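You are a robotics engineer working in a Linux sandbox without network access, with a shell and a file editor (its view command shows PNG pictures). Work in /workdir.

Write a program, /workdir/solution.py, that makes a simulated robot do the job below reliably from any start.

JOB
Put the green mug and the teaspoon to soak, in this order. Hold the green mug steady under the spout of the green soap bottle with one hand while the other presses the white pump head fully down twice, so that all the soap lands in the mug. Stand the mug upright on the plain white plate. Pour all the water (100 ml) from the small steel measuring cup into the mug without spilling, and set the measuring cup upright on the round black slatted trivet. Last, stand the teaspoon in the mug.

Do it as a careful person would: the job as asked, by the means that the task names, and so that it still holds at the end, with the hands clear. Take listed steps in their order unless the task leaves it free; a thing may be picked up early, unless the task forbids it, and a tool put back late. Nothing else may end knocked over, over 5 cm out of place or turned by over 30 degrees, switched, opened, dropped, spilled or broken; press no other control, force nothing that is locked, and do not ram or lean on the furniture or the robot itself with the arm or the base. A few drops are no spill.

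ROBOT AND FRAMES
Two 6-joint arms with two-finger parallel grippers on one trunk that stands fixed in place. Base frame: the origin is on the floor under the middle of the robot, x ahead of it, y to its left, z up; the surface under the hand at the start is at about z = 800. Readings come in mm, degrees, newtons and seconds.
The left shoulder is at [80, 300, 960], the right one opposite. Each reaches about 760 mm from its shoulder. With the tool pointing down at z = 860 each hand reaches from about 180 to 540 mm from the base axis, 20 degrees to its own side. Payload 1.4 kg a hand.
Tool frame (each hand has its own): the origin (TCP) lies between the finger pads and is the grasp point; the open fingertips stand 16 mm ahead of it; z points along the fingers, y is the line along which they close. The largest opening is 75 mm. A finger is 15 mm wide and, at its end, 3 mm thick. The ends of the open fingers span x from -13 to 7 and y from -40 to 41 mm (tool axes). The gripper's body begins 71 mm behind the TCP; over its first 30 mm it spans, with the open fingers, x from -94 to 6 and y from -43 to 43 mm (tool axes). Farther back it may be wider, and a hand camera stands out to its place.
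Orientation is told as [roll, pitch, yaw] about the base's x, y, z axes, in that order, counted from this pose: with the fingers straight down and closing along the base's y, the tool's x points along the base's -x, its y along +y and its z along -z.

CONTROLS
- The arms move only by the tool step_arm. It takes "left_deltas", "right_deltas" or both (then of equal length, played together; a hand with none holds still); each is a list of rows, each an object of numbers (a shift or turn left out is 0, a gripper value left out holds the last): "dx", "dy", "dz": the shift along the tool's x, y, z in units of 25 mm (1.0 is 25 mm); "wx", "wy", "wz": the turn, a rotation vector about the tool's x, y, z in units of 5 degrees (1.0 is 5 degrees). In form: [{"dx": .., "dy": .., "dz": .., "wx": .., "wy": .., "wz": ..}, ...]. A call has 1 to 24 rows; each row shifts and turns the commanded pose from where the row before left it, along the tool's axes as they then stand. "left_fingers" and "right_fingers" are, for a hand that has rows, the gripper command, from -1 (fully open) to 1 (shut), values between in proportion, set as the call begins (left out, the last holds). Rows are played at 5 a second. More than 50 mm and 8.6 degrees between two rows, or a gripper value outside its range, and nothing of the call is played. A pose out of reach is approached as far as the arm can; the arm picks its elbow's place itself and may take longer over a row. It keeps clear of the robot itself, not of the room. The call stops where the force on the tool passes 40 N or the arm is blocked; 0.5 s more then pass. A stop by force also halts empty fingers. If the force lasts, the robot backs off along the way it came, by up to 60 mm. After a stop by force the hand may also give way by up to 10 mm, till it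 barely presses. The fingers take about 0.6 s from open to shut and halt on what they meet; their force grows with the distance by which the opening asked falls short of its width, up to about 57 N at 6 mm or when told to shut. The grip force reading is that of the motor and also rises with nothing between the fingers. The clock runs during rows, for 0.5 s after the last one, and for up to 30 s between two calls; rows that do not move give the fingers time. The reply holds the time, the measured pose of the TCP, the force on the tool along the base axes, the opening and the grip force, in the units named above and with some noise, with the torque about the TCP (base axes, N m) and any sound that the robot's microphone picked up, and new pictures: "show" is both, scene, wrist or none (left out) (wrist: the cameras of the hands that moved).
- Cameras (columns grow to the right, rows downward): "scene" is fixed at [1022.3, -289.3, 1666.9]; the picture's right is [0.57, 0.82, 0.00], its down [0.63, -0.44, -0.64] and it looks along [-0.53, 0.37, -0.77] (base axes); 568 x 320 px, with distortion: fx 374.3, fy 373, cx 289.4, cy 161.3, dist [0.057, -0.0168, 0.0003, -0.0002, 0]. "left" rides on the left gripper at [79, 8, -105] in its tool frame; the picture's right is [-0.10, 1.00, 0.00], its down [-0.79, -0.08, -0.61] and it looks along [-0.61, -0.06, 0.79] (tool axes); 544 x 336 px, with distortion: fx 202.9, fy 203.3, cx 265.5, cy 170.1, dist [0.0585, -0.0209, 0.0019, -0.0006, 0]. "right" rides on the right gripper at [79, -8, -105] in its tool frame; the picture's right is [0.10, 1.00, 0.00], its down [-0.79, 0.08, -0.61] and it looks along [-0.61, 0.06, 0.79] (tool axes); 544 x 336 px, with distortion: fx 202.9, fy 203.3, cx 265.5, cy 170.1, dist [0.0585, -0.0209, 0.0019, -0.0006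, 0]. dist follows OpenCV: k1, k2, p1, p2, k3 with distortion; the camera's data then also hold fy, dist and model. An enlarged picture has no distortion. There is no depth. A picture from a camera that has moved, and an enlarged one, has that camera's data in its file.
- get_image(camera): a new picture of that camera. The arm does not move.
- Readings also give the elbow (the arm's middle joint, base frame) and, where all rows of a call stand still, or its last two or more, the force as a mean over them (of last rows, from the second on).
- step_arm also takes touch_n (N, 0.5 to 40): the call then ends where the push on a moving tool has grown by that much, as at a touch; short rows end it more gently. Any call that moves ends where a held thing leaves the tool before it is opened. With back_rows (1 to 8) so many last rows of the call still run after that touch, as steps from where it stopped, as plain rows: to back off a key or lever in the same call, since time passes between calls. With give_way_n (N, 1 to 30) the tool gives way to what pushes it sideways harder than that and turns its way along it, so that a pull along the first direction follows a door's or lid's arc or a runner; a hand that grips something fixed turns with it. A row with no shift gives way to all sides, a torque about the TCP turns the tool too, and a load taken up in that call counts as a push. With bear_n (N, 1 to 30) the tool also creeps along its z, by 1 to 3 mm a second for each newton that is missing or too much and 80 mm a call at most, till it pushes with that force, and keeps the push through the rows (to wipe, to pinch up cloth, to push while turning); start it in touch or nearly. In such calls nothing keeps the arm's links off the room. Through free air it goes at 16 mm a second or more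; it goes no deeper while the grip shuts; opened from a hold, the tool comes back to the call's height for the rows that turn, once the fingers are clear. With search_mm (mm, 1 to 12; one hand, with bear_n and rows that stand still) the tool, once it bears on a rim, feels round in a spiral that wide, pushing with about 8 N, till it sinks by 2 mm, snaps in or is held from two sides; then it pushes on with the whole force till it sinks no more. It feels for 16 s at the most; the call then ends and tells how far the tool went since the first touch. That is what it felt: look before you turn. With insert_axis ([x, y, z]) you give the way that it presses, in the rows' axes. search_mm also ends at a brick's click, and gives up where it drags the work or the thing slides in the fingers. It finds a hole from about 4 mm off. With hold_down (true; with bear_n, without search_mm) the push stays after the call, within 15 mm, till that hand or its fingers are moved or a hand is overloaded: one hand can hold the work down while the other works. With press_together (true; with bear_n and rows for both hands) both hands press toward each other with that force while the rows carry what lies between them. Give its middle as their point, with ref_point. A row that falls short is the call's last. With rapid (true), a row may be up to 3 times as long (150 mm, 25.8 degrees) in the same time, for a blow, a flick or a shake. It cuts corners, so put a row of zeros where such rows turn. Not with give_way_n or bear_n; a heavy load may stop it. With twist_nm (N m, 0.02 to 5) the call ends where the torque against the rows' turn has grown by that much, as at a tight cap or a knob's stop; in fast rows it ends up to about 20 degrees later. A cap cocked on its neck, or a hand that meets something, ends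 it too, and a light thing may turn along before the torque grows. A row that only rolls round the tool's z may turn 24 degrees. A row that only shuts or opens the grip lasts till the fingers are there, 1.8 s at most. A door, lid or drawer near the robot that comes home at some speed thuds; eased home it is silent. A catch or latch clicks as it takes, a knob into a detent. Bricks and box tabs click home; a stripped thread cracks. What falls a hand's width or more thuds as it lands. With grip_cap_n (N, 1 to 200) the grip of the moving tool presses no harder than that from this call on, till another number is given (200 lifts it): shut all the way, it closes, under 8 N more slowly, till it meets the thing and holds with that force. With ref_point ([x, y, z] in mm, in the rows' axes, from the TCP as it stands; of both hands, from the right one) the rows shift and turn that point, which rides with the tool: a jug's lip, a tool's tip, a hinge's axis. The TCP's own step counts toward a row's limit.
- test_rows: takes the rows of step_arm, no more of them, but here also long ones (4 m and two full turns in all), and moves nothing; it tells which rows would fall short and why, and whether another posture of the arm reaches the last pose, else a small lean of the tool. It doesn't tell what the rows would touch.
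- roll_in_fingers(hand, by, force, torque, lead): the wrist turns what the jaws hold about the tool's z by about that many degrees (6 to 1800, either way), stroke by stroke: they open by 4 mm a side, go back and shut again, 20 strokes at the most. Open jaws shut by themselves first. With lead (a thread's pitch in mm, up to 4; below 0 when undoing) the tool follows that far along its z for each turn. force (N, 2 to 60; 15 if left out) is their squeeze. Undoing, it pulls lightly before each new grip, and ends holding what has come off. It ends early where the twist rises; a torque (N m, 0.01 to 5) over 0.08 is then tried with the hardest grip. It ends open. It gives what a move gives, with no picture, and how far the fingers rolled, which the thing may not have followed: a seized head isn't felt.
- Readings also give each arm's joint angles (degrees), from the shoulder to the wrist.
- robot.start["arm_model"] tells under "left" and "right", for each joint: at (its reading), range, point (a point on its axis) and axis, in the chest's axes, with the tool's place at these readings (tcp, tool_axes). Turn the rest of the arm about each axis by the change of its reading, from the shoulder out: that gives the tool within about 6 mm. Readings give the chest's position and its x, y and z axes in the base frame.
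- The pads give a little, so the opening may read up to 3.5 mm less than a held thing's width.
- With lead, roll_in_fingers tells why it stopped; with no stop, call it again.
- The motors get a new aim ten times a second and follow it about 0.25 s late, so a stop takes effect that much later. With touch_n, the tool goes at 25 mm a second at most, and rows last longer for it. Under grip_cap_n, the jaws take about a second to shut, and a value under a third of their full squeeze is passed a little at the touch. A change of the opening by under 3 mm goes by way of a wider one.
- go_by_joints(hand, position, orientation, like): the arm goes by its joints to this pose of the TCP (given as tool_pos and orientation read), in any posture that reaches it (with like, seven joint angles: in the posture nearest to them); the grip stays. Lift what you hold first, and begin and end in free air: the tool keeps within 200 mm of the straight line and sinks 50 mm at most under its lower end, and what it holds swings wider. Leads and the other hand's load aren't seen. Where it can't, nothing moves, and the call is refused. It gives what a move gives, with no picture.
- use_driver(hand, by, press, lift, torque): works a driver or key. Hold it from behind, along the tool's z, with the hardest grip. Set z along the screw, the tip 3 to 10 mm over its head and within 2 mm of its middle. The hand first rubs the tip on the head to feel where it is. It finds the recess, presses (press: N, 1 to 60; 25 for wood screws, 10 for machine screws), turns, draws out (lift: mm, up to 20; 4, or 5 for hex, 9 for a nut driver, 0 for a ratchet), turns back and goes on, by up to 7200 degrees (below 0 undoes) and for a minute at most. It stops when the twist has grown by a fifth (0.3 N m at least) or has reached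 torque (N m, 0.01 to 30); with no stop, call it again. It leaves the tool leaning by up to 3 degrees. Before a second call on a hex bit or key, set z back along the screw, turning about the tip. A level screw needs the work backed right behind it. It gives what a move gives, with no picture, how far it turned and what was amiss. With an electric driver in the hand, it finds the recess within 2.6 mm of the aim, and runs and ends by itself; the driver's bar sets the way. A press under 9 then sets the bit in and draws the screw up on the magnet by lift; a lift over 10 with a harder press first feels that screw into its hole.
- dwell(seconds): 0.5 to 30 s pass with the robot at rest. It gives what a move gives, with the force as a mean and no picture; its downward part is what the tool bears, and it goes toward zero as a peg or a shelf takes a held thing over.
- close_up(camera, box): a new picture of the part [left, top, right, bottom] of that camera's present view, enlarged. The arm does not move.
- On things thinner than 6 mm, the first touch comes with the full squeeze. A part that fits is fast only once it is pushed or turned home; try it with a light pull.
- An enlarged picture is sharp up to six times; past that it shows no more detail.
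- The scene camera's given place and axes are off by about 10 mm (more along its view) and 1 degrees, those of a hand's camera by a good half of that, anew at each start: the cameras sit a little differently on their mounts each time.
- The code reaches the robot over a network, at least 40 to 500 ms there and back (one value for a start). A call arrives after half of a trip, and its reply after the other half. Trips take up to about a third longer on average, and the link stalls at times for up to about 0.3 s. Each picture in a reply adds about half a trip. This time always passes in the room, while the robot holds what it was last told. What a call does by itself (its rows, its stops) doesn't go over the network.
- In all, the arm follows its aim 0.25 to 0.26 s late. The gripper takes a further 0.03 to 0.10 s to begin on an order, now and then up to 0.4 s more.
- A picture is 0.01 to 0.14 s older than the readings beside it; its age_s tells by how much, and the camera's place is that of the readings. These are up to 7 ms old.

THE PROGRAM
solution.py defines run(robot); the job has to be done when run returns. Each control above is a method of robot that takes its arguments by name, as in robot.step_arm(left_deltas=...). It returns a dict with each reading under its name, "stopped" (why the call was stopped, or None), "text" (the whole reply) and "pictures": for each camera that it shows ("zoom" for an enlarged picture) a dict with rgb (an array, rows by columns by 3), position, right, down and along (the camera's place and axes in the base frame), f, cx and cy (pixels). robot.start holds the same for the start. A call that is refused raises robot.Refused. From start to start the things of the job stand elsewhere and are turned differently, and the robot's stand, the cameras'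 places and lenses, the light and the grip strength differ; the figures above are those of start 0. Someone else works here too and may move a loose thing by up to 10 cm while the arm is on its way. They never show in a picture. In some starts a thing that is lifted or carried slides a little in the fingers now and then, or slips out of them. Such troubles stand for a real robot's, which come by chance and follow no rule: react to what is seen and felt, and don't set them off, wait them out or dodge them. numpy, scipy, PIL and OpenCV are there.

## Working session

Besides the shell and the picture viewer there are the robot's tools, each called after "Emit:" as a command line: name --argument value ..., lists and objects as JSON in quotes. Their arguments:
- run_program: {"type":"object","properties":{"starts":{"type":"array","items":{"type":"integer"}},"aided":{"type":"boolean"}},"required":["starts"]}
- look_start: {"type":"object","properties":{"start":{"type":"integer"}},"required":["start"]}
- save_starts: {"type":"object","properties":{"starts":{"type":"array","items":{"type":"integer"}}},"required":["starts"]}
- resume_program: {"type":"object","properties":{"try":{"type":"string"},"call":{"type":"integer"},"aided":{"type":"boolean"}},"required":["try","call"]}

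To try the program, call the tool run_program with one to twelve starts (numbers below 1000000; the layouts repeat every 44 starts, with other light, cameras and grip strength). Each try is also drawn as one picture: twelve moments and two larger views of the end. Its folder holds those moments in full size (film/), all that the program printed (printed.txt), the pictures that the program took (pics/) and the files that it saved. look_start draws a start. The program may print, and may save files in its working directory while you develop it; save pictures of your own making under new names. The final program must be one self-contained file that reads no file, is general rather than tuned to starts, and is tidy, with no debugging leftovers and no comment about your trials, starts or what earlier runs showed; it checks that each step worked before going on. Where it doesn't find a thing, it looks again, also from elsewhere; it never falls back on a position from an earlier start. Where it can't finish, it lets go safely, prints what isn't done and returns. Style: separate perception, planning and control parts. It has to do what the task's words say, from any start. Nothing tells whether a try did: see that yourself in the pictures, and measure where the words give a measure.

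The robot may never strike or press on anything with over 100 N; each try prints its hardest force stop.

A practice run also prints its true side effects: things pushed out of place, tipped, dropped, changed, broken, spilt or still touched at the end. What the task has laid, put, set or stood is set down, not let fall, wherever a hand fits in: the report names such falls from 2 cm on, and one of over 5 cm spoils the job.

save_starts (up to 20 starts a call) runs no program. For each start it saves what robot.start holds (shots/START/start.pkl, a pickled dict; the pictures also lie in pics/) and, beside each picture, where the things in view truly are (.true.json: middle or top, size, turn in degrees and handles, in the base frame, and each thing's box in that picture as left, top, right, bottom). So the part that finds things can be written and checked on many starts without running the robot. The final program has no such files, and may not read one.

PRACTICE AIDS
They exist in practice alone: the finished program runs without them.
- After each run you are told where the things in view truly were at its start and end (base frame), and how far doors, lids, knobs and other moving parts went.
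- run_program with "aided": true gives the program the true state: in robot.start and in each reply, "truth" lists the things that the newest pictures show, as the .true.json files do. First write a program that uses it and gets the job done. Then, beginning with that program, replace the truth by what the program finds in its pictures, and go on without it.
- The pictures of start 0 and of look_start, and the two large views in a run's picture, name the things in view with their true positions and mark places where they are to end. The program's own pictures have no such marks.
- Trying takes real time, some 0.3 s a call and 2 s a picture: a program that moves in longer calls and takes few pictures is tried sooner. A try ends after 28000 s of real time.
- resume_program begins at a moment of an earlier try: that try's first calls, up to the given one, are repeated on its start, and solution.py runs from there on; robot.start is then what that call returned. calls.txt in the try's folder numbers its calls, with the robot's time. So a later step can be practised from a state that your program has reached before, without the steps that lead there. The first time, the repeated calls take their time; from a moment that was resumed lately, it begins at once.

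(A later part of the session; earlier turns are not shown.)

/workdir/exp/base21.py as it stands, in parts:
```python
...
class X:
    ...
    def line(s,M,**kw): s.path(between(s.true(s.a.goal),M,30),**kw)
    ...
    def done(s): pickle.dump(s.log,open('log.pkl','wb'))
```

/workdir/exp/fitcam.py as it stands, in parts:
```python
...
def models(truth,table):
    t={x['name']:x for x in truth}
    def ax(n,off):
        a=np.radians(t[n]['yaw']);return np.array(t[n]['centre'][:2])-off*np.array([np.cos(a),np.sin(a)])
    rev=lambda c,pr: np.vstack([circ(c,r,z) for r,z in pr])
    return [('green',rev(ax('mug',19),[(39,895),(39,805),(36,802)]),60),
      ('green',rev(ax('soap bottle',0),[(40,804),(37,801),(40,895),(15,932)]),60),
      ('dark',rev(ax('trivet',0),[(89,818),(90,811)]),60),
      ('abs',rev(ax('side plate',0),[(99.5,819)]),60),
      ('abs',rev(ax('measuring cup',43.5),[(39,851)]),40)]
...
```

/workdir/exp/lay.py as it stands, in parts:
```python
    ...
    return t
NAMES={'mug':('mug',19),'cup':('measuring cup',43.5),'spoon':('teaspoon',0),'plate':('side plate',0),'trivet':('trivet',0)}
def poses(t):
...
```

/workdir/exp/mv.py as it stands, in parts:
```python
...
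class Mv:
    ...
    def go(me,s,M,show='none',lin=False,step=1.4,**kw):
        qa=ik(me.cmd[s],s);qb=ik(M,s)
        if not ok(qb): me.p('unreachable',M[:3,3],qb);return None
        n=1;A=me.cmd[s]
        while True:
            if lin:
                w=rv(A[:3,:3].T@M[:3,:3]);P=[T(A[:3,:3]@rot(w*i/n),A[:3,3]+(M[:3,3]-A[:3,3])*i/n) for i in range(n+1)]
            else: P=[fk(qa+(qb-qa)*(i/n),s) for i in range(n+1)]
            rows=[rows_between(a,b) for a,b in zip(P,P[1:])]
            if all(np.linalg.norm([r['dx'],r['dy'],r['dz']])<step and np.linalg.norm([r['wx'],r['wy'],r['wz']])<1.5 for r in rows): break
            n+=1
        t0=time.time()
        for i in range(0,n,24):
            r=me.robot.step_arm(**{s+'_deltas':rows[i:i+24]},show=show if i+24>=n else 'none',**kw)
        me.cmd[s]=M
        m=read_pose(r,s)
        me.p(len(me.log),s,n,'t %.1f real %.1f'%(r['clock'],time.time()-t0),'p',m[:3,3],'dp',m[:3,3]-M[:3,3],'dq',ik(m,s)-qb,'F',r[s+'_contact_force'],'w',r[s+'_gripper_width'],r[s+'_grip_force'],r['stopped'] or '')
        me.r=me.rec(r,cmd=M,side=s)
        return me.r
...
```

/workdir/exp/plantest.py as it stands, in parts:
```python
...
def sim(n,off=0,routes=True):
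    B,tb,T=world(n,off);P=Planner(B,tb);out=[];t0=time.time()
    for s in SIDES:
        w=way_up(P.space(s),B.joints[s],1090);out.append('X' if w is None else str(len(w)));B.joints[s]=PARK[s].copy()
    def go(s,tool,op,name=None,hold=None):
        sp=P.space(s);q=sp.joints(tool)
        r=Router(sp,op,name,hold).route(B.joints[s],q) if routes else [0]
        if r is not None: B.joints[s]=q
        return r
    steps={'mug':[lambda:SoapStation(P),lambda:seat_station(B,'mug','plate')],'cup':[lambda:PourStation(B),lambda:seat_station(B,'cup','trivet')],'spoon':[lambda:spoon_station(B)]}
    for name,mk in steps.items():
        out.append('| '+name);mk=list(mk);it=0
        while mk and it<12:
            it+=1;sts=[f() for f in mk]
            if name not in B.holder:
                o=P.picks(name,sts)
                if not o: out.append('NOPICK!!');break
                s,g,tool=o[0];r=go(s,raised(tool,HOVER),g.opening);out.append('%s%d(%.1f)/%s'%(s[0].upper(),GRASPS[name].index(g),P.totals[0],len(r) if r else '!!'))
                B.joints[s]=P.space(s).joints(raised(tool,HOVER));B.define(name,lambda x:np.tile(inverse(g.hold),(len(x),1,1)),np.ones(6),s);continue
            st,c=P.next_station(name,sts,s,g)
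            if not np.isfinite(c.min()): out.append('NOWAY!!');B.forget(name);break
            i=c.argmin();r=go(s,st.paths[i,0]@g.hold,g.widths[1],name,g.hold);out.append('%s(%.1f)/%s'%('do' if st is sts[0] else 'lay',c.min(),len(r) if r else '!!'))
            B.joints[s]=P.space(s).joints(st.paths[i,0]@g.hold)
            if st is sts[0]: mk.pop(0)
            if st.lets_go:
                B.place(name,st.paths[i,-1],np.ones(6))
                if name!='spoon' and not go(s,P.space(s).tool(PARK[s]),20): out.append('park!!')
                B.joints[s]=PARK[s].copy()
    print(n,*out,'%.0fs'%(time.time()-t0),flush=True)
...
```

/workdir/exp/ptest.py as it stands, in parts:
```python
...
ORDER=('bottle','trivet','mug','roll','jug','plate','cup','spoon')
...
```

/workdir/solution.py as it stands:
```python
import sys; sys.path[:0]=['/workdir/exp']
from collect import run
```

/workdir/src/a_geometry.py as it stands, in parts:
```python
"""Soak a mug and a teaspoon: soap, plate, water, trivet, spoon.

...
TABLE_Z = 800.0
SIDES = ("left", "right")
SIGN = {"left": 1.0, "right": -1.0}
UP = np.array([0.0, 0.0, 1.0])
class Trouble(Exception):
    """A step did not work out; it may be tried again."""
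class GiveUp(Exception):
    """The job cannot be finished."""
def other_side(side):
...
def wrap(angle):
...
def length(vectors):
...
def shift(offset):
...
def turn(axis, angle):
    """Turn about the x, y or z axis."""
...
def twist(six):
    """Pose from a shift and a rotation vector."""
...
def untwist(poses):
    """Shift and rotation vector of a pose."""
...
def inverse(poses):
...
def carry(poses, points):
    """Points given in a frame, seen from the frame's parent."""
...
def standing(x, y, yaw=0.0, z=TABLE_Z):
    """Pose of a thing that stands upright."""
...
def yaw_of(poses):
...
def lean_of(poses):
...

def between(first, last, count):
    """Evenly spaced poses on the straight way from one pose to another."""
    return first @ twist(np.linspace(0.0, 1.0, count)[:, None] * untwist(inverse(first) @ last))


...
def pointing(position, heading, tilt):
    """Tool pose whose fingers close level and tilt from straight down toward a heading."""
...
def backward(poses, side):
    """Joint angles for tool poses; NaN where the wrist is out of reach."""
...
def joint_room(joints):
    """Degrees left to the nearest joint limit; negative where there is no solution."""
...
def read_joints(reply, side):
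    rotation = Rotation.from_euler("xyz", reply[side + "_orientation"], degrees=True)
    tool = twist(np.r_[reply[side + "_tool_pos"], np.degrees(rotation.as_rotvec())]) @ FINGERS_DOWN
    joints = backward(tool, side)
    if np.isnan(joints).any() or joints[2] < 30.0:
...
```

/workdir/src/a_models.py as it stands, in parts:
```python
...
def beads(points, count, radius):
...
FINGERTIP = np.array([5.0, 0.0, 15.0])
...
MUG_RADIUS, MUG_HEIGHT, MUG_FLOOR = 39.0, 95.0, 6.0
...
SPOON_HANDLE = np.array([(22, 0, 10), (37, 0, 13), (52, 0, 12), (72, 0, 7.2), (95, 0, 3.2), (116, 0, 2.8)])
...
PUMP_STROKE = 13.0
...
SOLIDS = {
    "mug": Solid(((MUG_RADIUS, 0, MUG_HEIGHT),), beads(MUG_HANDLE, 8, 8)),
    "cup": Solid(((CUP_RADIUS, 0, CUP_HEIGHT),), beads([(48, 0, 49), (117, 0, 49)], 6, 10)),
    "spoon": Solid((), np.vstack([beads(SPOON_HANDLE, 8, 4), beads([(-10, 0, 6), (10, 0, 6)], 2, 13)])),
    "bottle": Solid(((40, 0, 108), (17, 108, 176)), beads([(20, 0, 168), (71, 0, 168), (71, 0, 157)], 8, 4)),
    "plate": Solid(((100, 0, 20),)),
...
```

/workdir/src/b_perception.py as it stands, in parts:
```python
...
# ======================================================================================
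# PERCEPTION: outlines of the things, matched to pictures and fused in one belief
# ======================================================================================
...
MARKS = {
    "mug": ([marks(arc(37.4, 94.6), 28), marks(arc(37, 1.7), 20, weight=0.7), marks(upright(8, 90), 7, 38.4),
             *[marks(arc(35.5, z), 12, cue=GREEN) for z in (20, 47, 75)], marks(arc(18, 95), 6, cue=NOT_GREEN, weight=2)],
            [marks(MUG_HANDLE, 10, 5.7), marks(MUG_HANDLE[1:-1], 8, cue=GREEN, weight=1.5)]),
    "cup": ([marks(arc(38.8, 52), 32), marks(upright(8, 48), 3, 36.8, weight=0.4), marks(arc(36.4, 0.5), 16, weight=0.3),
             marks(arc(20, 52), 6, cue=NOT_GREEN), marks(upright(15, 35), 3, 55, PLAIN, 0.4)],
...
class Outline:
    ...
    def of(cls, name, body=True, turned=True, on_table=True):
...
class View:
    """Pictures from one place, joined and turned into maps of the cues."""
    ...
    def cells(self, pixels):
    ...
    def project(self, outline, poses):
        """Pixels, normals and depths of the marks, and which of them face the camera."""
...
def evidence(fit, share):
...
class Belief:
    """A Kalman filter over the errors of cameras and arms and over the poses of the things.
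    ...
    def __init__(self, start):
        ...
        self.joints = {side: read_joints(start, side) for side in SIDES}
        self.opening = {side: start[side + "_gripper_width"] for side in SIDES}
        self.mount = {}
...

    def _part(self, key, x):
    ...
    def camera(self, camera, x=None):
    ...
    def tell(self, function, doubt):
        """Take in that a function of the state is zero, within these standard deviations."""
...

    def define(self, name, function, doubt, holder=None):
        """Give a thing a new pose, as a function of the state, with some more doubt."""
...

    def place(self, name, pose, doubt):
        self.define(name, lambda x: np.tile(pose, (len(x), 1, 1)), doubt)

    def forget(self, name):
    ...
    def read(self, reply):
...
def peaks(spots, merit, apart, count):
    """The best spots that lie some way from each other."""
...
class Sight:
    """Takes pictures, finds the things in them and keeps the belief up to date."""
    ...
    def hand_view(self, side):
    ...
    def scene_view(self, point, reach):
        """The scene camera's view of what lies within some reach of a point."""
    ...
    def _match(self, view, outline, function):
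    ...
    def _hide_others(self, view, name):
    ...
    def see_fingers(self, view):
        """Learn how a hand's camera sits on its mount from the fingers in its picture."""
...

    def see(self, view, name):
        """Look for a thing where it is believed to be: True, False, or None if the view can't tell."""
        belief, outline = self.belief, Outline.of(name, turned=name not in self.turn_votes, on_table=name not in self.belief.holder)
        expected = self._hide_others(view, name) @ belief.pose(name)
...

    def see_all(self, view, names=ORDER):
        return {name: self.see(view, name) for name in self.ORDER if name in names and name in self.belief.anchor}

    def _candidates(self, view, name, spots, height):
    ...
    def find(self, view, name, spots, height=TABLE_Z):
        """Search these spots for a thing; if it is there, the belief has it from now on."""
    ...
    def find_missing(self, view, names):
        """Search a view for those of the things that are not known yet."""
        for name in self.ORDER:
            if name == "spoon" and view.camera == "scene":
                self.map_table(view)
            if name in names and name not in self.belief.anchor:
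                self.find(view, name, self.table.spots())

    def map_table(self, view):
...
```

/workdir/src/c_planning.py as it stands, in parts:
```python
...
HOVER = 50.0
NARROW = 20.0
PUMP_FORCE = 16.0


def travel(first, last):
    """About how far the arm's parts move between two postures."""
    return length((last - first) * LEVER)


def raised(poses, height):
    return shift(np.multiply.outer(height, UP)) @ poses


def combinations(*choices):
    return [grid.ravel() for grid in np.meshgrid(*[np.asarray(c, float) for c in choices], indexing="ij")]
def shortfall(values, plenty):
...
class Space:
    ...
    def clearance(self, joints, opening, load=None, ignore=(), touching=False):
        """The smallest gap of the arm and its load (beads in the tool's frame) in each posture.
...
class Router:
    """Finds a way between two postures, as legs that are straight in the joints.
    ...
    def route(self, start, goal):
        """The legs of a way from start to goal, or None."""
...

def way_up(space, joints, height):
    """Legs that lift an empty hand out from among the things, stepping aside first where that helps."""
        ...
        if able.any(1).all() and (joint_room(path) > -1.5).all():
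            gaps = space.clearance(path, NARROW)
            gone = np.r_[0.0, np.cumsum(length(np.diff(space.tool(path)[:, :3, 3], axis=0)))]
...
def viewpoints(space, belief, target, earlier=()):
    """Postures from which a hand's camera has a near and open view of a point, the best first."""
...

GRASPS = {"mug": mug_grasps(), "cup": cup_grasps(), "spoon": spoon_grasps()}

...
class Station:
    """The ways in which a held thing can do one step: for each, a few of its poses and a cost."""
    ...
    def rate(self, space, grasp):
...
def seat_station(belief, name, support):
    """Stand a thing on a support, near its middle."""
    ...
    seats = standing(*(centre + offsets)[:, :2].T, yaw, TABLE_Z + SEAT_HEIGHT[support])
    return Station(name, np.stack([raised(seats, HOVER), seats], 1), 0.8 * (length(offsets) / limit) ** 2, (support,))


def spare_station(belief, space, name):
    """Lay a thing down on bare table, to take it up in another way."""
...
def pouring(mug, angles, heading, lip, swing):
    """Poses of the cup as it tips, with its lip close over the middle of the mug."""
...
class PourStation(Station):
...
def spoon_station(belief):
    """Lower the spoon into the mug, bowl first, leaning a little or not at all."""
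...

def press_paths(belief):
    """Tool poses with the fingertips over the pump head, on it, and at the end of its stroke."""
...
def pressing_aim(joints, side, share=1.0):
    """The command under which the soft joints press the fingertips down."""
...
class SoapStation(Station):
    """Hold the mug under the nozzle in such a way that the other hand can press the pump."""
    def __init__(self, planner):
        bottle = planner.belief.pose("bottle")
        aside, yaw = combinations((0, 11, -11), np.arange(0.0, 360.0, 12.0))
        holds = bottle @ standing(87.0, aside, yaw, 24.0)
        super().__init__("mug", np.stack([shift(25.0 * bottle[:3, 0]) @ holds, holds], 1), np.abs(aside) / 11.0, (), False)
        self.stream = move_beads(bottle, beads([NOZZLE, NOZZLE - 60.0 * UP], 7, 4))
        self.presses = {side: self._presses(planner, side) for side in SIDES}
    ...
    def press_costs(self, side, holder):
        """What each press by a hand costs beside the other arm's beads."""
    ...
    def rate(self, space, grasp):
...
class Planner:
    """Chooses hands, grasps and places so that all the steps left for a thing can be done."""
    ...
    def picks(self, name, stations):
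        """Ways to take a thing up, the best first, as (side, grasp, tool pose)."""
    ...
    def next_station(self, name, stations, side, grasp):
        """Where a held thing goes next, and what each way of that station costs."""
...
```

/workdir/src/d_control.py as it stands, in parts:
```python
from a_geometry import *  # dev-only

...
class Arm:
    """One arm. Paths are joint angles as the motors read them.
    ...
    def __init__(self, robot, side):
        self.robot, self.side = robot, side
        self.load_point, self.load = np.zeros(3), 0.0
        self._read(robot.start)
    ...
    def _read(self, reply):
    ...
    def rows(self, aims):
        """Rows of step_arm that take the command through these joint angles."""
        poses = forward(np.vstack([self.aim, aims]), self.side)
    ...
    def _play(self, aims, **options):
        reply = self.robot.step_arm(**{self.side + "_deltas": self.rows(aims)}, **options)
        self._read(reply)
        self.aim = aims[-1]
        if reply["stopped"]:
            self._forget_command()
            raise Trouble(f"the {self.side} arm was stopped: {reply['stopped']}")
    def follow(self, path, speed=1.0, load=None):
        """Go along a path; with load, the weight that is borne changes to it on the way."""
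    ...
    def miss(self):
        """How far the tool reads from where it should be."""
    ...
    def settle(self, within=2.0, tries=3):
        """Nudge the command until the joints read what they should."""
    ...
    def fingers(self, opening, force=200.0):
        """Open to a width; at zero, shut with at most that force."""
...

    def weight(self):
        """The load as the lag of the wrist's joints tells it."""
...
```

```bash
cd /workdir; python3 - <<'E'
def sub(path, old, new):
    s=open(path).read(); assert s.count(old)==1,(path,old,s.count(old)); open(path,'w').write(s.replace(old,new))
P='src/c_planning.py'
sub(P,"""    return Station(name, np.stack([raised(seats, HOVER), seats], 1), 0.8 * (length(offsets) / limit) ** 2, (support,))
""","""    handle_ends = carry(seats, SOLIDS[name].beads[:, :3].max(0))
    over_spoon = shortfall(length((handle_ends - carry(belief.pose("spoon"), [70.0, 0.0, 0.0]))[:, :2]), 150.0)
    return Station(name, np.stack([raised(seats, HOVER), seats], 1), 0.8 * (length(offsets) / limit) ** 2 + 8.0 * over_spoon, (support,))
""")
sub(P,"def way_up(space, joints, height):","def way_up(space, joints, opening, height):")
sub(P,"gaps = space.clearance(path, NARROW)","gaps = space.clearance(path, opening)")
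P='src/b_perception.py'
sub(P,'''    def define(self, name, function, doubt, holder=None):''','''    def shake(self, name, doubt):
        """A thing may have shifted: on the table, or (in the tool's axes) between the fingers."""
        change, local = np.eye(6), self.local(name)
        if name in self.holder:
            change = untwist(inverse(local) @ twist(0.01 * change) @ local).T / 0.01
        self.spread[self.block[name], self.block[name]] += change @ np.diag(np.square(doubt)) @ change.T

    def define(self, name, function, doubt, holder=None):''')
sub(P,'''    def see(self, view, name):
        """Look for a thing where it is believed to be: True, False, or None if the view can't tell."""
''','''    def see(self, view, name, shifted=None):
        """Look for a thing where it is believed to be: True, False, or None if the view can't tell.

        With shifted, it may lie off by about that much.
        """
        if shifted is not None:
            spread = self.belief.spread.copy()
            self.belief.shake(name, shifted)
            verdict = self.see(view, name)
            self.belief.spread = self.belief.spread if verdict else spread
            return verdict
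''')
sub(P,'''    def see_all(self, view, names=ORDER):
        return {name: self.see(view, name) for name in self.ORDER if name in names and name in self.belief.anchor}
''','''    def track(self, view, name):
        """Like see, but follow a thing that has slid in the fingers or been moved on the table."""
        belief = self.belief
        if name in belief.holder:
            return self.see(view, name, [1.5, 0.5, 1.5, 1.0, 2.0, 1.0]) or self.see(view, name, [7.0, 1.5, 7.0, 3.0, 10.0, 3.0])
        verdict = self.see(view, name, [0.6, 0.6, 0.0, 0.0, 0.0, 0.6 * bool(MARKS[name][1])])
        if verdict is False:
            place = belief.pose(name)[:3, 3]
            return bool(self.see(view, name, [6.0, 6.0, 1.0, 0.5, 0.5, 6.0 * bool(MARKS[name][1])])
                        or self.find(view, name, self.table.spots(place, 135.0)))
        return verdict

    def track_all(self, view, names=ORDER):
        return {name: self.track(view, name) for name in self.ORDER if name in names and name in self.belief.anchor}

    def choose_hold(self, view, name, poses, doubt):
        """Take the one among these poses in the tool's frame that a held thing shows, if any."""
        belief, results = self.belief, []
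        side, outline, before = belief.holder[name], Outline.of(name, on_table=False), belief.local(name)

        def assume(pose, doubt):
            belief.place(name, pose, np.full(6, 0.3), side)
            belief.shake(name, doubt)

        self._hide_others(view, name)
        for pose in poses:
            assume(pose, doubt)
            found = self._match(view, outline, lambda x: inverse(belief.camera(view.camera, x)) @ belief.pose(name, x))[0]
            results.append(evidence(found.fit, found.share) - 0.006 * found.surprise)
        self.results = results  # dev-only
        assume(poses[int(np.argmax(results))], doubt)
        if self.see(view, name):
            return True
        assume(before, doubt)
        return False
''')
sub(P,'''    def place(self, name, pose, doubt):
        self.define(name, lambda x: np.tile(pose, (len(x), 1, 1)), doubt)''','''    def place(self, name, pose, doubt, holder=None):
        self.define(name, lambda x: np.tile(pose, (len(x), 1, 1)), doubt, holder)''')
sub(P,'''            if name == "spoon" and view.camera == "scene":
                self.map_table(view)
            if name in names and name not in self.belief.anchor:
                self.find(view, name, self.table.spots())
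''','''            if name in names and name not in self.belief.anchor:
                self.find(view, name, self.table.GRID[self.table.IN_REACH] if name == "roll" else self.table.spots())
''')
P='src/d_control.py'
sub(P,"from a_geometry import *  # dev-only","from c_planning import *  # dev-only")
sub(P,'''        self.robot, self.side = robot, side
        self.load_point''','''        self.robot, self.side, self.listener = robot, side, None
        self.load_point''')
sub(P,'''        self._read(reply)
        self.aim = aims[-1]
''','''        self._read(reply)
        self.listener(reply)
        self.aim = aims[-1]
''')
sub(P,'''    def weight(self):''','''    def stroke(self, bottom):
        """Press down toward these joint angles with the pump's force and let up again, in one call."""
        deepest = pressing_aim(bottom, self.side) + self.bias + self.lead
        ramp_down = np.linspace(self.aim, deepest, 9)
        self._play(np.vstack([ramp_down[1:], np.tile(deepest, (6, 1)), ramp_down[-2::-1]]))

    def weight(self):''')
open(P,'a').write('''

class Mover:
    """Moves both arms among the things. Poses are where the tools truly are."""

    def __init__(self, arms, planner):
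        self.arms, self.planner, self.belief = arms, planner, planner.belief
        self.floor = TABLE_Z
        for arm in arms.values():
            arm.listener = self.belief.read

    def held(self, side):
        return next((name for name, holder in self.belief.holder.items() if holder == side), None)

    def space(self, side):
        return self.planner.space(side, hollow=("mug",), floor=self.floor)

    def go(self, side, joints):
        """Take an arm to a posture along a free route, if there is one."""
        arm, name = self.arms[side], self.held(side)
        if np.abs(joints - arm.goal).max() < 0.5:
            return True
        hold = None if name is None else inverse(self.belief.local(name))
        legs = joint_room(joints) > 0.0 and Router(self.space(side), arm.opening, name, hold).route(arm.goal, joints)
        for leg in legs or ():
            arm.follow(leg, 0.9 if name is None else 0.6)
        return bool(legs)

    def go_to(self, side, tool):
        return self.go(side, self.space(side).joints(tool))

    def sweep(self, side, tools, speed=0.4, load=None):
        """Take the tool through these poses."""
        path = self.space(side).joints(tools)
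        if joint_room(path).min() < -1.0:
            raise Trouble(f"the {side} arm does not reach")
        self.arms[side].follow(path, speed, load)

    def goal(self, side):
        return self.space(side).tool(self.arms[side].goal)

    def glide(self, side, tool, speed=0.4, load=None):
        self.sweep(side, between(self.goal(side), tool, 8), speed, load)

    def aim(self, side, tool, speed=0.4):
        """Go straight to a pose and correct what the soft joints leave."""
        self.glide(side, tool, speed)
        self.arms[side].settle()
        if self.arms[side].miss() > 9.0:
            raise Trouble(f"something holds the {side} hand up")

    def rise(self, side, height):
        """Lift an empty hand out from among the things."""
        arm = self.arms[side]
        if self.belief.tool(side)[2, 3] < height - 15.0:
            for leg in way_up(self.planner.space(side, hollow=("mug",)), arm.goal, arm.opening, height) or ():
                arm.follow(leg, 0.5)

    def park(self, side):
        if not self.go(side, PARK[side]):
            self.rise(side, CLEAR_HEIGHT)
            if not self.go(side, PARK[side]):
                raise Trouble(f"the {side} arm finds no way back")
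''')
sub('src/c_planning.py',"PUMP_FORCE = 16.0\n","""PUMP_FORCE = 16.0
CLEAR_HEIGHT = 1090.0


def posture(side, x, y, z, heading, tilt):
    \"\"\"Joint angles for a pose of the left tool, or for its mirror image.\"\"\"
    return backward(pointing([x, y * SIGN[side], z], heading * SIGN[side], tilt), side)


PARK = {side: posture(side, 230, 430, 1130, 35, 45) for side in SIDES}
SURVEY = {side: [posture(side, *pose) for pose in ((270, 370, 1090, 20, 24), (270, 280, 1090, -10, 24), (250, 160, 1090, -40, 24))]
          for side in SIDES}
""")
E
cat > src/e_job.py <<'E'
from d_control import *  # dev-only

# ======================================================================================
# THE JOB
# ======================================================================================

NEEDED = ("bottle", "trivet", "mug", "plate", "cup", "spoon")
EMPTY_WEIGHT, WATER_WEIGHT = {"mug": 3.15, "cup": 0.8, "spoon": 0.2}, 1.0
CENTRE_OF_MASS = {"mug": (4.0, 0.0, 45.0), "cup": (12.0, 0.0, 25.0), "spoon": (30.0, 0.0, 8.0)}


class Scout:
    """Moves the hands' cameras about to find the things and to keep track of them."""

    def __init__(self, robot, arms):
        self.robot, self.belief = robot, Belief(robot.start)
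        self.sight = Sight(robot, self.belief)
        self.planner = Planner(self.belief, self.sight.table)
        self.mover = Mover(arms, self.planner)
        self.sure, self.last_place = set(), {}
        self.first_views = [View(side, [robot.start["pictures"][side]]) for side in SIDES]
        for view in self.first_views:
            self.sight.see_fingers(view)

    def leave_start(self):
        """Get both hands clear of the tall things that may stand right beside them."""
        for view in [self.sight.overview()] + self.first_views:
            self.sight.track_all(view)
            self.sight.find_missing(view, ("bottle", "mug", "roll", "trivet"))
        for side in SIDES:
            self.mover.arms[side].fingers(NARROW)
            self.mover.rise(side, CLEAR_HEIGHT)
        self.mover.floor = TABLE_Z + 235.0
        for side in SIDES:
            self.mover.park(side)

    def observe(self, view, names=Sight.ORDER):
        """Take in a view. What a hand's camera has seen is sure; what is gone from its place is not."""
        verdicts = self.sight.track_all(view, names)
        for name, verdict in verdicts.items():
            if verdict is False or name in self.sight.turn_votes:
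                self.sure.discard(name)
            elif verdict and view.camera != "scene":
                self.sure.add(name)
        return verdicts

    def survey(self):
        """Find the things and map the table, from the scene camera and from above with each hand."""
        sight, mover = self.sight, self.mover
        overview = sight.overview()
        sight.find_missing(overview, Sight.ORDER[:-1])
        sight.map_table(overview)
        sight.find_missing(overview, ("spoon",))
        mover.floor = TABLE_Z + 235.0
        for side in SIDES:
            for joints in SURVEY[side]:
                if mover.go(side, joints):
                    view = sight.hand_view(side)
                    self.observe(view)
                    sight.find_missing(view, NEEDED + ("roll",))
            mover.park(side)
        mover.floor = TABLE_Z
        sight.map_table(overview)

    def look_at(self, point, earlier):
        """A view of a point from a free hand, from a new direction if possible."""
        options = [(cost, side, joints) for side in SIDES if self.mover.held(side) is None
                   for cost, joints in viewpoints(self.planner.space(side, other_arm=False), self.belief, point, earlier)]
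        for _, side, joints in sorted(options, key=lambda option: option[0]):
            if self.mover.held(other_side(side)) is None:
                self.mover.park(other_side(side))
            if self.mover.go(side, joints):
                earlier.append(self.belief.camera(side)[:3, 3])
                return self.sight.hand_view(side)
        return None

    def places_to_search(self, name):
        spots = self.sight.table.spots()
        guess = self.last_place.get(name, np.array([520.0, 0.0, TABLE_Z]))
        return [np.r_[spots[i], TABLE_Z] for i in peaks(spots, -length(spots - guess[:2]), 170.0, 8)]

    def lose(self, name):
        self.last_place[name] = self.belief.pose(name)[:3, 3]
        self.belief.forget(name)
        self.sight.turn_votes.pop(name, None)
        self.sure.discard(name)

    def locate(self, name):
        """Make sure of where a thing stands and how it is turned, looking from elsewhere if need be."""
        belief, earlier, searched = self.belief, [], 0
        for _ in range(12):
            if name in self.sure or name in belief.holder:
                return
            if name not in belief.anchor and searched % 4 == 0:
                for side in SIDES:
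                    if self.mover.held(side) is None:
                        self.mover.park(side)
                self.sight.find_missing(self.sight.overview(), (name,))
            if name in belief.anchor:
                point = belief.pose(name)[:3, 3]
            else:
                places = self.places_to_search(name)
                point, searched = places[searched % len(places)], searched + 1
            view = self.look_at(point, earlier)
            if view is not None:
                self.sight.find_missing(view, (name,))
                if self.observe(view).get(name) is False:
                    self.lose(name)
        raise GiveUp(f"the {name} was not found")

    def check(self, side, names):
        """Look at things with a hand's camera and with the scene camera; complain if one is not where it was."""
        belief = self.belief
        before = {name: belief.pose(name) for name in names if name not in belief.holder}
        near = self.observe(self.sight.hand_view(side))
        afar = self.observe(self.sight.scene_view(np.mean([belief.pose(name)[:3, 3] for name in names], 0) + 40.0 * UP, 170.0))
        for name, pose in before.items():
            if not near[name] and (afar[name] is False or near[name] is False and not afar[name]):
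                self.lose(name)
                raise Trouble(f"the {name} is gone from its place")
            change = untwist(inverse(pose) @ belief.pose(name))
            if length(change[:2]) > 15.0 or name in self.sight.turn_votes or abs(change[5]) > 12.0 and len(MARKS[name][1]):
                raise Trouble(f"the {name} has been moved")
        return {name: bool(near[name] or afar[name]) for name in names}


@dataclass
class Step:
    """One step of the job: what it is, the thing in hand, what else it needs, its station and its action."""
    text: str
    thing: str
    needs: str
    station: callable
    action: callable


class Job:
    PATIENCE = 8

    def __init__(self, scout):
        self.scout, self.belief, self.sight = scout, scout.belief, scout.sight
        self.planner, self.mover, self.arms = scout.planner, scout.mover, scout.mover.arms
        self.grasp, self.strokes, self.weight = None, 0, dict(EMPTY_WEIGHT, cup=EMPTY_WEIGHT["cup"] + WATER_WEIGHT)
        self.steps = [
            Step("soap in the mug", "mug", "bottle", lambda: SoapStation(self.planner), self.pump_soap),
            Step("mug on the plate", "mug", "plate", lambda: seat_station(self.belief, "mug", "plate"), self.set_down),
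            Step("water in the mug", "cup", "mug", lambda: PourStation(self.belief), self.pour),
            Step("measuring cup on the trivet", "cup", "trivet", lambda: seat_station(self.belief, "cup", "trivet"), self.set_down),
            Step("teaspoon in the mug", "spoon", "mug", lambda: spoon_station(self.belief), self.stand_spoon),
        ]

    # ---- The order of things ----

    def run(self):
        troubles = 0
        while self.steps:
            try:
                if troubles:
                    self.recover()
                self.do_step()
                troubles = 0
            except Trouble as trouble:
                print(f"{self.steps[0].text}: {trouble}")
                troubles += 1
                if troubles > self.PATIENCE:
                    raise GiveUp(str(trouble)) from trouble

    def do_step(self):
        """Do the next step, taking its thing up, or laying it down to take it in a better way, as needed."""
        step, name = self.steps[0], self.steps[0].thing
        ahead = [later for later in self.steps if later.thing == name]
        for _ in range(8):
            for needed in [name] + [later.needs for later in ahead]:
                self.scout.locate(needed)
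            stations = [later.station() for later in ahead]
            if name not in self.belief.holder:
                self.take(name, stations)
                continue
            side = self.belief.holder[name]
            grasp = replace(self.grasp, hold=self.hold(name))
            station, costs = self.planner.next_station(name, stations, side, grasp)
            way = self.bring(side, station, costs)
            if station is stations[0]:
                step.action(side, step.station, way)
                self.steps.pop(0)
                return
            self.set_down(side, lambda: station, way)
        raise Trouble(f"no hold on the {name} serves")

    def recover(self):
        """Find out what the hands still hold and get the empty ones clear."""
        for side, arm in self.arms.items():
            name = self.mover.held(side)
            if name is not None and not self.has_grip(side):
                self.scout.lose(name)
                arm.load = 0.0
            if self.mover.held(side) is None:
                if arm.opening < NARROW - 2.0:
                    arm.fingers(NARROW)
                self.mover.rise(side, self.belief.tool(side)[2, 3] + HOVER if self.belief.tool(side)[2, 3] < 1020.0 else 0.0)

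    def wind_up(self):
        """Set down whatever is still held and clear the hands."""
        for side in SIDES:
            name = self.mover.held(side)
            try:
                if name is not None and self.has_grip(side):
                    space = self.planner.space(side, other_arm=False)
                    spare = spare_station(self.belief, space, name)
                    way = self.bring(side, spare, spare.rate(space, replace(self.grasp, hold=self.hold(name))))
                    self.set_down(side, lambda: spare, way)
                self.mover.park(side)
            except Trouble as trouble:
                print(f"clearing the {side} hand: {trouble}")

    # ---- Taking, bringing and setting down ----

    def hold(self, name):
        return inverse(self.belief.local(name))

    def has_grip(self, side):
        return self.grasp.widths[0] <= self.arms[side].opening <= self.grasp.widths[1]

    def check_grip(self, side):
        if not self.has_grip(side):
            raise Trouble(f"the {self.mover.held(side)} is no longer in the fingers")

    def reach_over(self, name, stations):
        """Bring an open hand over a thing. Returns the hand, the grasp and the tool's pose for it in the thing's frame."""
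        for side, grasp, tool in self.planner.picks(name, stations)[:8]:
            relative = inverse(self.belief.pose(name)) @ tool
            self.mover.park(other_side(side))
            if abs(self.arms[side].opening - grasp.opening) > 3.0:
                self.arms[side].fingers(grasp.opening)
            if self.mover.go_to(side, raised(tool, HOVER)):
                return side, grasp, relative
        self.scout.sure.discard(name)
        raise Trouble(f"no hand gets at the {name}")

    def take(self, name, stations):
        belief, mover = self.belief, self.mover
        side, self.grasp, relative = self.reach_over(name, stations)
        arm, lowest = self.arms[side], 9.0 if name == "spoon" else 0.0
        self.scout.check(side, (name,))
        for height in (HOVER - 8.0, lowest):
            mover.aim(side, raised(belief.pose(name) @ relative, height))
            self.scout.check(side, (name,))
        mover.aim(side, raised(belief.pose(name) @ relative, lowest))
        if name == "spoon":
            arm.load_point = FINGERTIP
            mover.glide(side, belief.pose(name) @ relative, 0.2, load=-1.8)
        arm.fingers(0.0)
        if not self.has_grip(side):
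            arm.fingers(self.grasp.opening)
            mover.glide(side, raised(mover.goal(side), HOVER), load=0.0)
            self.scout.sure.discard(name)
            raise Trouble(f"the fingers missed the {name}")
        off = untwist(inverse(relative) @ inverse(belief.pose(name)) @ belief.tool(side))
        belief.place(name, inverse(self.grasp.hold @ twist(off * [1, 0, 1, 0, 1, 0] * (name != "spoon"))), np.full(6, 0.3), side)
        belief.shake(name, [3.0, 2.0, 3.0, 3.0, 3.0, 4.0])
        self.lift(side, name)

    def lift(self, side, name):
        mover, start = self.mover, self.mover.goal(side)
        if name != "spoon":
            self.arms[side].load_point = carry(self.belief.local(name), CENTRE_OF_MASS[name])
        mover.glide(side, raised(start, 4.0), 0.2, load=self.weight[name])
        mover.glide(side, raised(start, HOVER), 0.3)
        self.check_grip(side)
        if name == "spoon":
            self.sight.choose_hold(self.sight.hand_view(side), name, spoon_holds(self.grasp), [4.0, 1.5, 4.0, 4.0, 7.0, 4.0])
        self.scout.check(side, (name,))

    def bring(self, side, station, costs):
        """Carry the held thing to the start of one of a station's ways, and tell which."""
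        self.mover.park(other_side(side))
        for way in np.argsort(costs)[:6]:
            if np.isfinite(costs[way]) and self.mover.go_to(side, station.paths[way, 0] @ self.hold(station.name)):
                self.check_grip(side)
                return way
        raise Trouble(f"the {station.name} cannot be brought to its place")

    def set_down(self, side, station, way):
        belief, mover, arm = self.belief, self.mover, self.arms[side]
        name, supports = station().name, station().meets
        self.scout.check(side, (name,) + supports)
        mover.aim(side, raised(station().paths[way, -1], 30.0) @ self.hold(name))
        self.scout.check(side, (name,) + supports)
        seat = station().paths[way, -1]
        mover.aim(side, raised(seat, 8.0) @ self.hold(name), 0.3)
        mover.glide(side, raised(seat, -3.0) @ self.hold(name), 0.1, load=-1.0)
        self.check_grip(side)
        belief.define(name, lambda x: stood_up(belief.pose(name, x), seat), [2.5, 2.5, 1.5, 0.5, 0.5, 3.0])
        mover.glide(side, mover.goal(side), load=0.0)
        arm.fingers(self.grasp.opening)
        mover.glide(side, raised(mover.goal(side), HOVER + 3.0))
        self.scout.sure.discard(name)
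        self.scout.check(side, (name,) + supports)
        for support in supports:
            if length((belief.pose(name) - belief.pose(support))[:2, 3]) > SOLIDS[support].drums[0][0] - 45.0:
                raise Trouble(f"the {name} is not on the {support}")

    # ---- Soap ----

    def hold_under_nozzle(self, side, way, end=-1):
        self.mover.aim(side, soap_paths(self.belief)[0][way, end] @ self.hold("mug"), 0.3)

    def pump_soap(self, side, station, way):
        presser = other_side(side)
        self.scout.check(side, ("mug", "bottle"))
        self.hold_under_nozzle(side, way)
        self.scout.check(side, ("mug", "bottle"))
        press = self.reach_pump(presser, station())
        while self.strokes < 2:
            for height in (20.0, 9.0):
                self.scout.check(presser, ("mug", "bottle"))
                self.mover.aim(presser, raised(press_paths(self.belief)[0][press, 1], height), 0.3)
            self.catch_the_stream(side, way)
            self.press_pump(presser, press_paths(self.belief)[0][press])
        self.robot_waits(3.0)
        self.mover.park(presser)
        self.hold_under_nozzle(side, way, 0)

    def robot_waits(self, seconds):
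        self.belief.read(self.scout.robot.dwell(seconds=seconds))

    def reach_pump(self, side, station):
        """Bring shut fingers over the pump head in a way that leaves room for the other arm."""
        holder = other_side(side)
        beside = np.vstack(self.planner.space(holder).arm(self.arms[holder].goal, self.arms[holder].opening))
        costs = station.press_costs(side, beside)
        self.arms[side].fingers(0.0, 20.0)
        for i in np.argsort(costs)[:min(np.isfinite(costs).sum(), 5)]:
            press = station.presses[side][i][0]
            if self.mover.go_to(side, press_paths(self.belief)[0][press, 0]):
                return press
        raise Trouble("the free hand does not get at the pump")

    def catch_the_stream(self, side, way):
        """Make sure that the nozzle is well inside the mouth of the mug."""
        for _ in range(3):
            self.scout.check(side, ("mug", "bottle"))
            self.check_grip(side)
            mouths = carry(np.array([self.belief.pose("mug"), soap_paths(self.belief)[0][way, -1]]), MUG_HEIGHT * UP)
            if length((mouths[0] - mouths[1])[:2]) < 5.0:
                return
            self.hold_under_nozzle(side, way)
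        raise Trouble("the mug does not stay under the nozzle")

    def on_pump(self, side, touch):
        """Whether the head bears the fingertips, whose command lies below it."""
        off = carry(self.belief.tool(side), FINGERTIP) - carry(touch, FINGERTIP)
        return abs(off[2]) < 10.0 and length(off[:2]) < 13.0

    def press_pump(self, side, path):
        above, touch, _ = path
        self.mover.glide(side, raised(touch, -17.0), 0.1)
        borne = self.on_pump(side, touch)
        if borne:
            self.strokes += 1
            self.arms[side].stroke(self.mover.space(side).joints(raised(self.belief.tool(side), -PUMP_STROKE)))
            if not self.on_pump(side, touch):
                print("the fingers left the pump head during a stroke")
        self.mover.glide(side, above, 0.3)
        if not borne:
            raise Trouble("the fingers missed the pump head")

    # ---- Water ----

    def pour(self, side, station, way):
        belief, mover = self.belief, self.mover

        def tipping(first, last):
            return pouring(belief.pose("mug"), np.linspace(first, last, 20), *PourStation.WAYS[way]) @ self.hold("cup")

        self.scout.check(side, ("cup", "mug"))
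        mover.aim(side, raised(tipping(0.0, 0.0)[0], 10.0))
        self.scout.check(side, ("cup", "mug"))
        mover.sweep(side, tipping(0.0, 22.0))
        self.arms[side].settle()
        self.scout.check(side, ("cup", "mug"))
        mover.aim(side, tipping(22.0, 22.0)[0])
        self.check_grip(side)
        mover.sweep(side, tipping(22.0, PourStation.LAST_ANGLE), 1.0, EMPTY_WEIGHT["cup"])
        self.robot_waits(2.0)
        self.scout.observe(self.sight.hand_view(side), ("cup",))
        emptied = lean_of(belief.pose("cup")) > 92.0
        self.robot_waits(2.0)
        mover.sweep(side, np.concatenate([tipping(PourStation.LAST_ANGLE, 0.0), raised(tipping(0.0, 0.0)[:1], 20.0)]), 0.8)
        if not emptied:
            raise Trouble("the cup did not tip far enough")
        self.weight["cup"] = EMPTY_WEIGHT["cup"]

    # ---- Spoon ----

    def stand_spoon(self, side, station, way):
        mover, arm = self.mover, self.arms[side]
        self.scout.check(side, ("spoon", "mug"))
        mover.aim(side, raised(station().paths[way, 0], -8.0) @ self.hold("spoon"))
        self.scout.check(side, ("spoon", "mug"))
        above, mouth, inside = station().paths[way] @ self.hold("spoon")
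        mover.aim(side, raised(above, -10.0))
        try:
            mover.aim(side, mouth, 0.3)
        except Trouble:
            mover.glide(side, above)
            raise
        mover.glide(side, inside, 0.2)
        self.check_grip(side)
        arm.fingers(self.grasp.opening)
        self.belief.forget("spoon")
        away = mover.goal(side) @ shift([0.0, 0.0, -35.0])
        mover.glide(side, away, 0.2, load=0.0)
        mover.glide(side, raised(away, 60.0))


def run(robot):
    arms = {side: Arm(robot, side) for side in SIDES}
    scout = Scout(robot, arms)
    job = Job(scout)
    try:
        scout.leave_start()
        scout = Scout(robot, arms)
        scout.belief.read(robot.dwell(seconds=0.5))
        job = Job(scout)
        scout.survey()
        for name in NEEDED:
            scout.locate(name)
        job.run()
    except (Trouble, GiveUp, robot.Refused) as reason:
        print(f"Giving up: {reason}")
    job.wind_up()
    print("Not done: " + ", ".join(step.text for step in job.steps) if job.steps else "All done.")
E
python3 - <<'E'
def sub(path, old, new):
    s=open(path).read(); assert s.count(old)==1,(path,old,s.count(old)); open(path,'w').write(s.replace(old,new))
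P='/workdir/src/c_planning.py'
sub(P,'''        aside, yaw = combinations((0, 11, -11), np.arange(0.0, 360.0, 12.0))
        holds = bottle @ standing(87.0, aside, yaw, 24.0)
        super().__init__("mug", np.stack([shift(25.0 * bottle[:3, 0]) @ holds, holds], 1), np.abs(aside) / 11.0, (), False)
''','''        super().__init__("mug", *soap_paths(planner.belief), (), False)
''')
sub(P,'''def press_paths(belief):''','''def soap_paths(belief):
    """Poses of the mug before the spout and under it, and their costs."""
    bottle = belief.pose("bottle")
    aside, yaw = combinations((0, 11, -11), np.arange(0.0, 360.0, 12.0))
    holds = bottle @ standing(87.0, aside, yaw, 24.0)
    return np.stack([shift(25.0 * bottle[:3, 0]) @ holds, holds], 1), np.abs(aside) / 11.0


def press_paths(belief):''')
sub(P,'''GRASPS = {"mug"''','''def spoon_holds(grasp):
    """Poses of the spoon in the tool's frame: flat as it lay, or rolled onto either edge by the jaws."""
    along = carry(grasp.hold, [0.0, 0.0, 16.0])[0]
    heights = np.interp([along - 6.0, along, along + 6.0], SPOON_HANDLE[:, 0], SPOON_HANDLE[:, 2])
    gripped = shift([along, 0.0, heights[1]]) @ turn("y", np.degrees(np.arctan2(heights[0] - heights[2], 12.0)))
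    rolled = shift([along, 0.0, 5.0]) @ turn("y", 7.0) @ turn("x", [90.0, -90.0]) @ inverse(gripped)
    return inverse(grasp.hold) @ np.concatenate([np.eye(4)[None], rolled])


GRASPS = {"mug"''')
sub('/workdir/src/a_geometry.py','''def between(first''','''def stood_up(poses, seat):
    """Where things with these poses stand once they are let go on the level of a seat."""
    return standing(poses[..., 0, 3], poses[..., 1, 3], yaw_of(poses), seat[2, 3])


def between(first''')
E
cat > build.py <<'E'
import sys,re
parts=['a_geometry','a_models','b_perception','c_planning','d_control','e_job']
dev='dev' in sys.argv
out=[]
for p in parts:
    lines=open(f'/workdir/src/{p}.py').read().split('\n')
    lines=[l for l in lines if not ('# dev-only' in l and (l.startswith('from ') or not dev))]
    out.append('\n'.join(lines).strip('\n'))
text='\n\n\n'.join(out)+'\n'
if dev: text+='\n\n'+open('/workdir/exp/devhooks.py').read()
open('/workdir/solution.py','w').write(text)
compile(text,'solution.py','exec');print(len(text.split('\n')),'lines',('DEV' if dev else 'FINAL'))
E
cat > exp/devhooks.py <<'E'
# ---- dev hooks (logging only) ----
import time as _time, traceback as _tb, os as _os, pickle as _pk
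np.set_printoptions(precision=1,suppress=True,linewidth=220)
_LOG=None;_TR={};_N=[0];_CLK=[0.]
def _p(*a): print('%6.1f'%_CLK[0],*a,file=_LOG,flush=True)
_NAMES={'mug':'mug','cup':'measuring cup','spoon':'teaspoon','plate':'side plate','trivet':'trivet','bottle':'soap bottle'}
_CEN={'mug':(19,0,47.5),'cup':(43.5,0,26),'spoon':(47,0,7),'plate':(0,0,10),'trivet':(0,0,9),'bottle':(0,0,66)}
def _err(B,name):
    t=_TR.get(_NAMES.get(name))
    if t is None or name not in B.anchor: return ''
    P=B.pose(name);e=carry(P,_CEN[name])-t['centre']
    return 'err%s y%d tilt %d/%s'%(e.round().astype(int),wrap(yaw_of(P)+180*(name=='spoon')-t['yaw']) if name in('mug','cup','spoon') else 0,lean_of(P),t.get('tilt'))
class _Proxy:
    def __init__(s,r): s._r=r;s.start=r.start;s.Refused=r.Refused;s._note(r.start)
    def _note(s,r):
        if 'clock' in r: _CLK[0]=r['clock']
        for t in r.get('truth') or (): _TR[t['name']]=t
    def __getattr__(s,k):
        f=getattr(s._r,k)
        def g(**kw):
            r=f(**kw);s._note(r)
            if k=='step_arm':
                sd='left' if 'left_deltas' in kw else 'right'
                _p('      step',sd[0],len(kw[sd+'_deltas']),np.array(r[sd+'_tool_pos']),'w',r[sd+'_gripper_width'],'F',np.array(r[sd+'_contact_force']),r['stopped'] or '',*[l for l in r['text'].split('\n') if 'sound' in l.lower() or 'short' in l.lower() or 'heard' in l.lower()])
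            return r
        return g
def _wrap(cls,name,after=None,before=None):
    f=getattr(cls,name)
    def g(self,*a,**k):
        if before: before(self,*a,**k)
        r=f(self,*a,**k)
        if after: after(self,r,*a,**k)
        return r
    setattr(cls,name,g)
def _draw(view,S):
    sc=1 if view.size[0]>700 else 1.5
    im=cv2.resize(view.rgb,None,fx=sc,fy=sc,interpolation=cv2.INTER_CUBIC);B=S.belief
    for name in B.anchor:
        eye=S._hide_others(view,name);o=Outline.of(name);px,nr,dp,fc=view.project(o,(eye@B.pose(name))[None])
        seen=view.cover[view.cells(px[0])]>dp[0]
        for p,n,f,m,s,d in zip(px[0],nr[0],fc[0],o.marks,seen,dp[0]):
            if not f or d<20 or abs(p).max()>5000: continue
            p=(p+.5)*sc-.5;t=np.array([-n[1],n[0]])*1.5*sc
            if m[7]==0: cv2.line(im,tuple(np.int32((p-t)*16)),tuple(np.int32((p+t)*16)),(255,0,0) if s else (0,0,255),1,cv2.LINE_AA,4)
    _N[0]+=1;cv2.imwrite('v%03d.jpg'%_N[0],im[...,::-1],[cv2.IMWRITE_JPEG_QUALITY,88]);return _N[0]
_FITS={}
def _see_before(S,view,name,shifted=None): S.last=None
def _see_after(S,r,view,name,shifted=None):
    if shifted is None: _FITS.setdefault(name,[]).append('-' if S.last is None else '%s%.2f/%.1f/%d'%({True:'',False:'F',None:'?'}[r],S.last.fit,S.last.share,S.last.surprise))
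_wrap(Sight,'see',_see_after,_see_before)
def _track_after(S,r,view,*a):
    _p('   view',_draw(view,S),view.camera,' '.join('%s:%s'%(k,','.join(v)) for k,v in _FITS.items() if set(v)!={'-'}),list(S.turn_votes) or '');_FITS.clear()
_wrap(Sight,'track_all',_track_after)
_wrap(Sight,'find',lambda S,r,view,name,*a:_p('   find',view.camera,name,r,'%.2f/%.1f'%(S.first.fit,S.first.share) if hasattr(S,'first') else '',_err(S.belief,name)))
_wrap(Sight,'choose_hold',lambda S,r,view,*a:_p('   hold',_draw(view,S),r,np.round(np.array(S.results)*100),_err(S.belief,'spoon')))
_wrap(Scout,'check',lambda s,r,side,names:_p('  check',side,r,*['| %s %s'%(n,_err(s.belief,n)) for n in names]))
def _surv(s,r):
    for n in s.belief.anchor: _p('  have',n,s.belief.pose(n)[:2,3],'%d'%yaw_of(s.belief.pose(n)),n in s.sure,_err(s.belief,n))
    for sd in SIDES: _p('  cal',sd,s.belief._part((sd,'offset'),None),s.belief._part((sd,'base'),None)[:3])
    tb=s.sight.table;cv2.imwrite('table.png',np.uint8(np.dstack([tb.inside*120,np.minimum(tb._room*2,255),(tb._clutter==0)*255]))[::-1,::-1])
_wrap(Scout,'survey',_surv)
_wrap(Scout,'look_at',before=lambda s,p,e:_p('look_at',p))
_wrap(Router,'route',lambda s,r,a,b:_p('    route',s.space.side,None if r is None else len(r),'gaps',s.end_gaps,'to',b))
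_wrap(Arm,'settle',lambda s,r,*a:_p('    settled',s.side,'miss %.1f W %.1f'%(s.miss(),s.weight())))
_wrap(Job,'reach_over',lambda s,r,name,st:_p('PICK',name,r[0],GRASPS[name].index(r[1]),s.planner.totals[:3]))
_wrap(Job,'bring',lambda s,r,side,st,c:_p('BROUGHT',st.name,type(st).__name__,st.meets,r,'%.1f'%c[r]))
_wrap(Job,'on_pump',lambda s,r,side,touch:_p('  on_pump',r,carry(s.belief.tool(side),FINGERTIP)-carry(touch,FINGERTIP),'tilt %d'%(180-lean_of(touch))))
_wrap(Job,'recover',before=lambda s:_p('RECOVER'))
_oi=Trouble.__init__
def _ti(self,*a): _p('TROUBLE',*a);_oi(self,*a)
Trouble.__init__=_ti
_run=run
def run(robot):
    global _LOG
    cv2.setNumThreads(1);_LOG=open('log.txt','w');t0=_time.process_time()
    try: _run(_Proxy(robot))
    except Exception: _tb.print_exc(file=_LOG);print('CRASH',_tb.format_exc()[-400:])
    _p('cpu',_time.process_time()-t0);_LOG.close()
E
sed -i 's/way_up(P.space(s),B.joints\[s\],1090)/way_up(P.space(s),B.joints[s],20,1090)/' exp/plantest.py
python3 build.py dev; python3 -c "import solution; print(solution.SURVEY)"; cd exp; OMP_NUM_THREADS=1 python3 plantest.py 0 0 21
```

```text
2125 lines DEV
{'left': [array([ 18.2, -17.7,  94.1,  79.6,   0.7,   1.6]), array([ -4.8, -19.7,  95.3,  80.4,  -2.1,  -4.8]), array([-35.9, -14.8,  92.1,  78.7,  -1.7,  -3.7])], 'right': [array([-18.2, -17.7,  94.1,  79.6,  -0.7,  -1.6]), array([  4.8, -19.7,  95.3,  80.4,   2.1,   4.8]), array([ 35.9, -14.8,  92.1,  78.7,   1.7,   3.7])]}
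0 1 2 | mug L0(3.3)/1 do(2.7)/2 do(0.3)/2 | cup L4(4.0)/1 do(0.1)/2 do(3.9)/3 | spoon L0(6.9)/1 do(2.1)/4 3s
21 1 1 | mug L1(3.2)/1 do(2.2)/2 do(0.0)/2 | cup L4(0.7)/1 do(0.5)/2 do(0.2)/4 | spoon L2(6.1)/1 lay(4.1)/2 L8(1.1)/1 do(1.1)/2 4s
```

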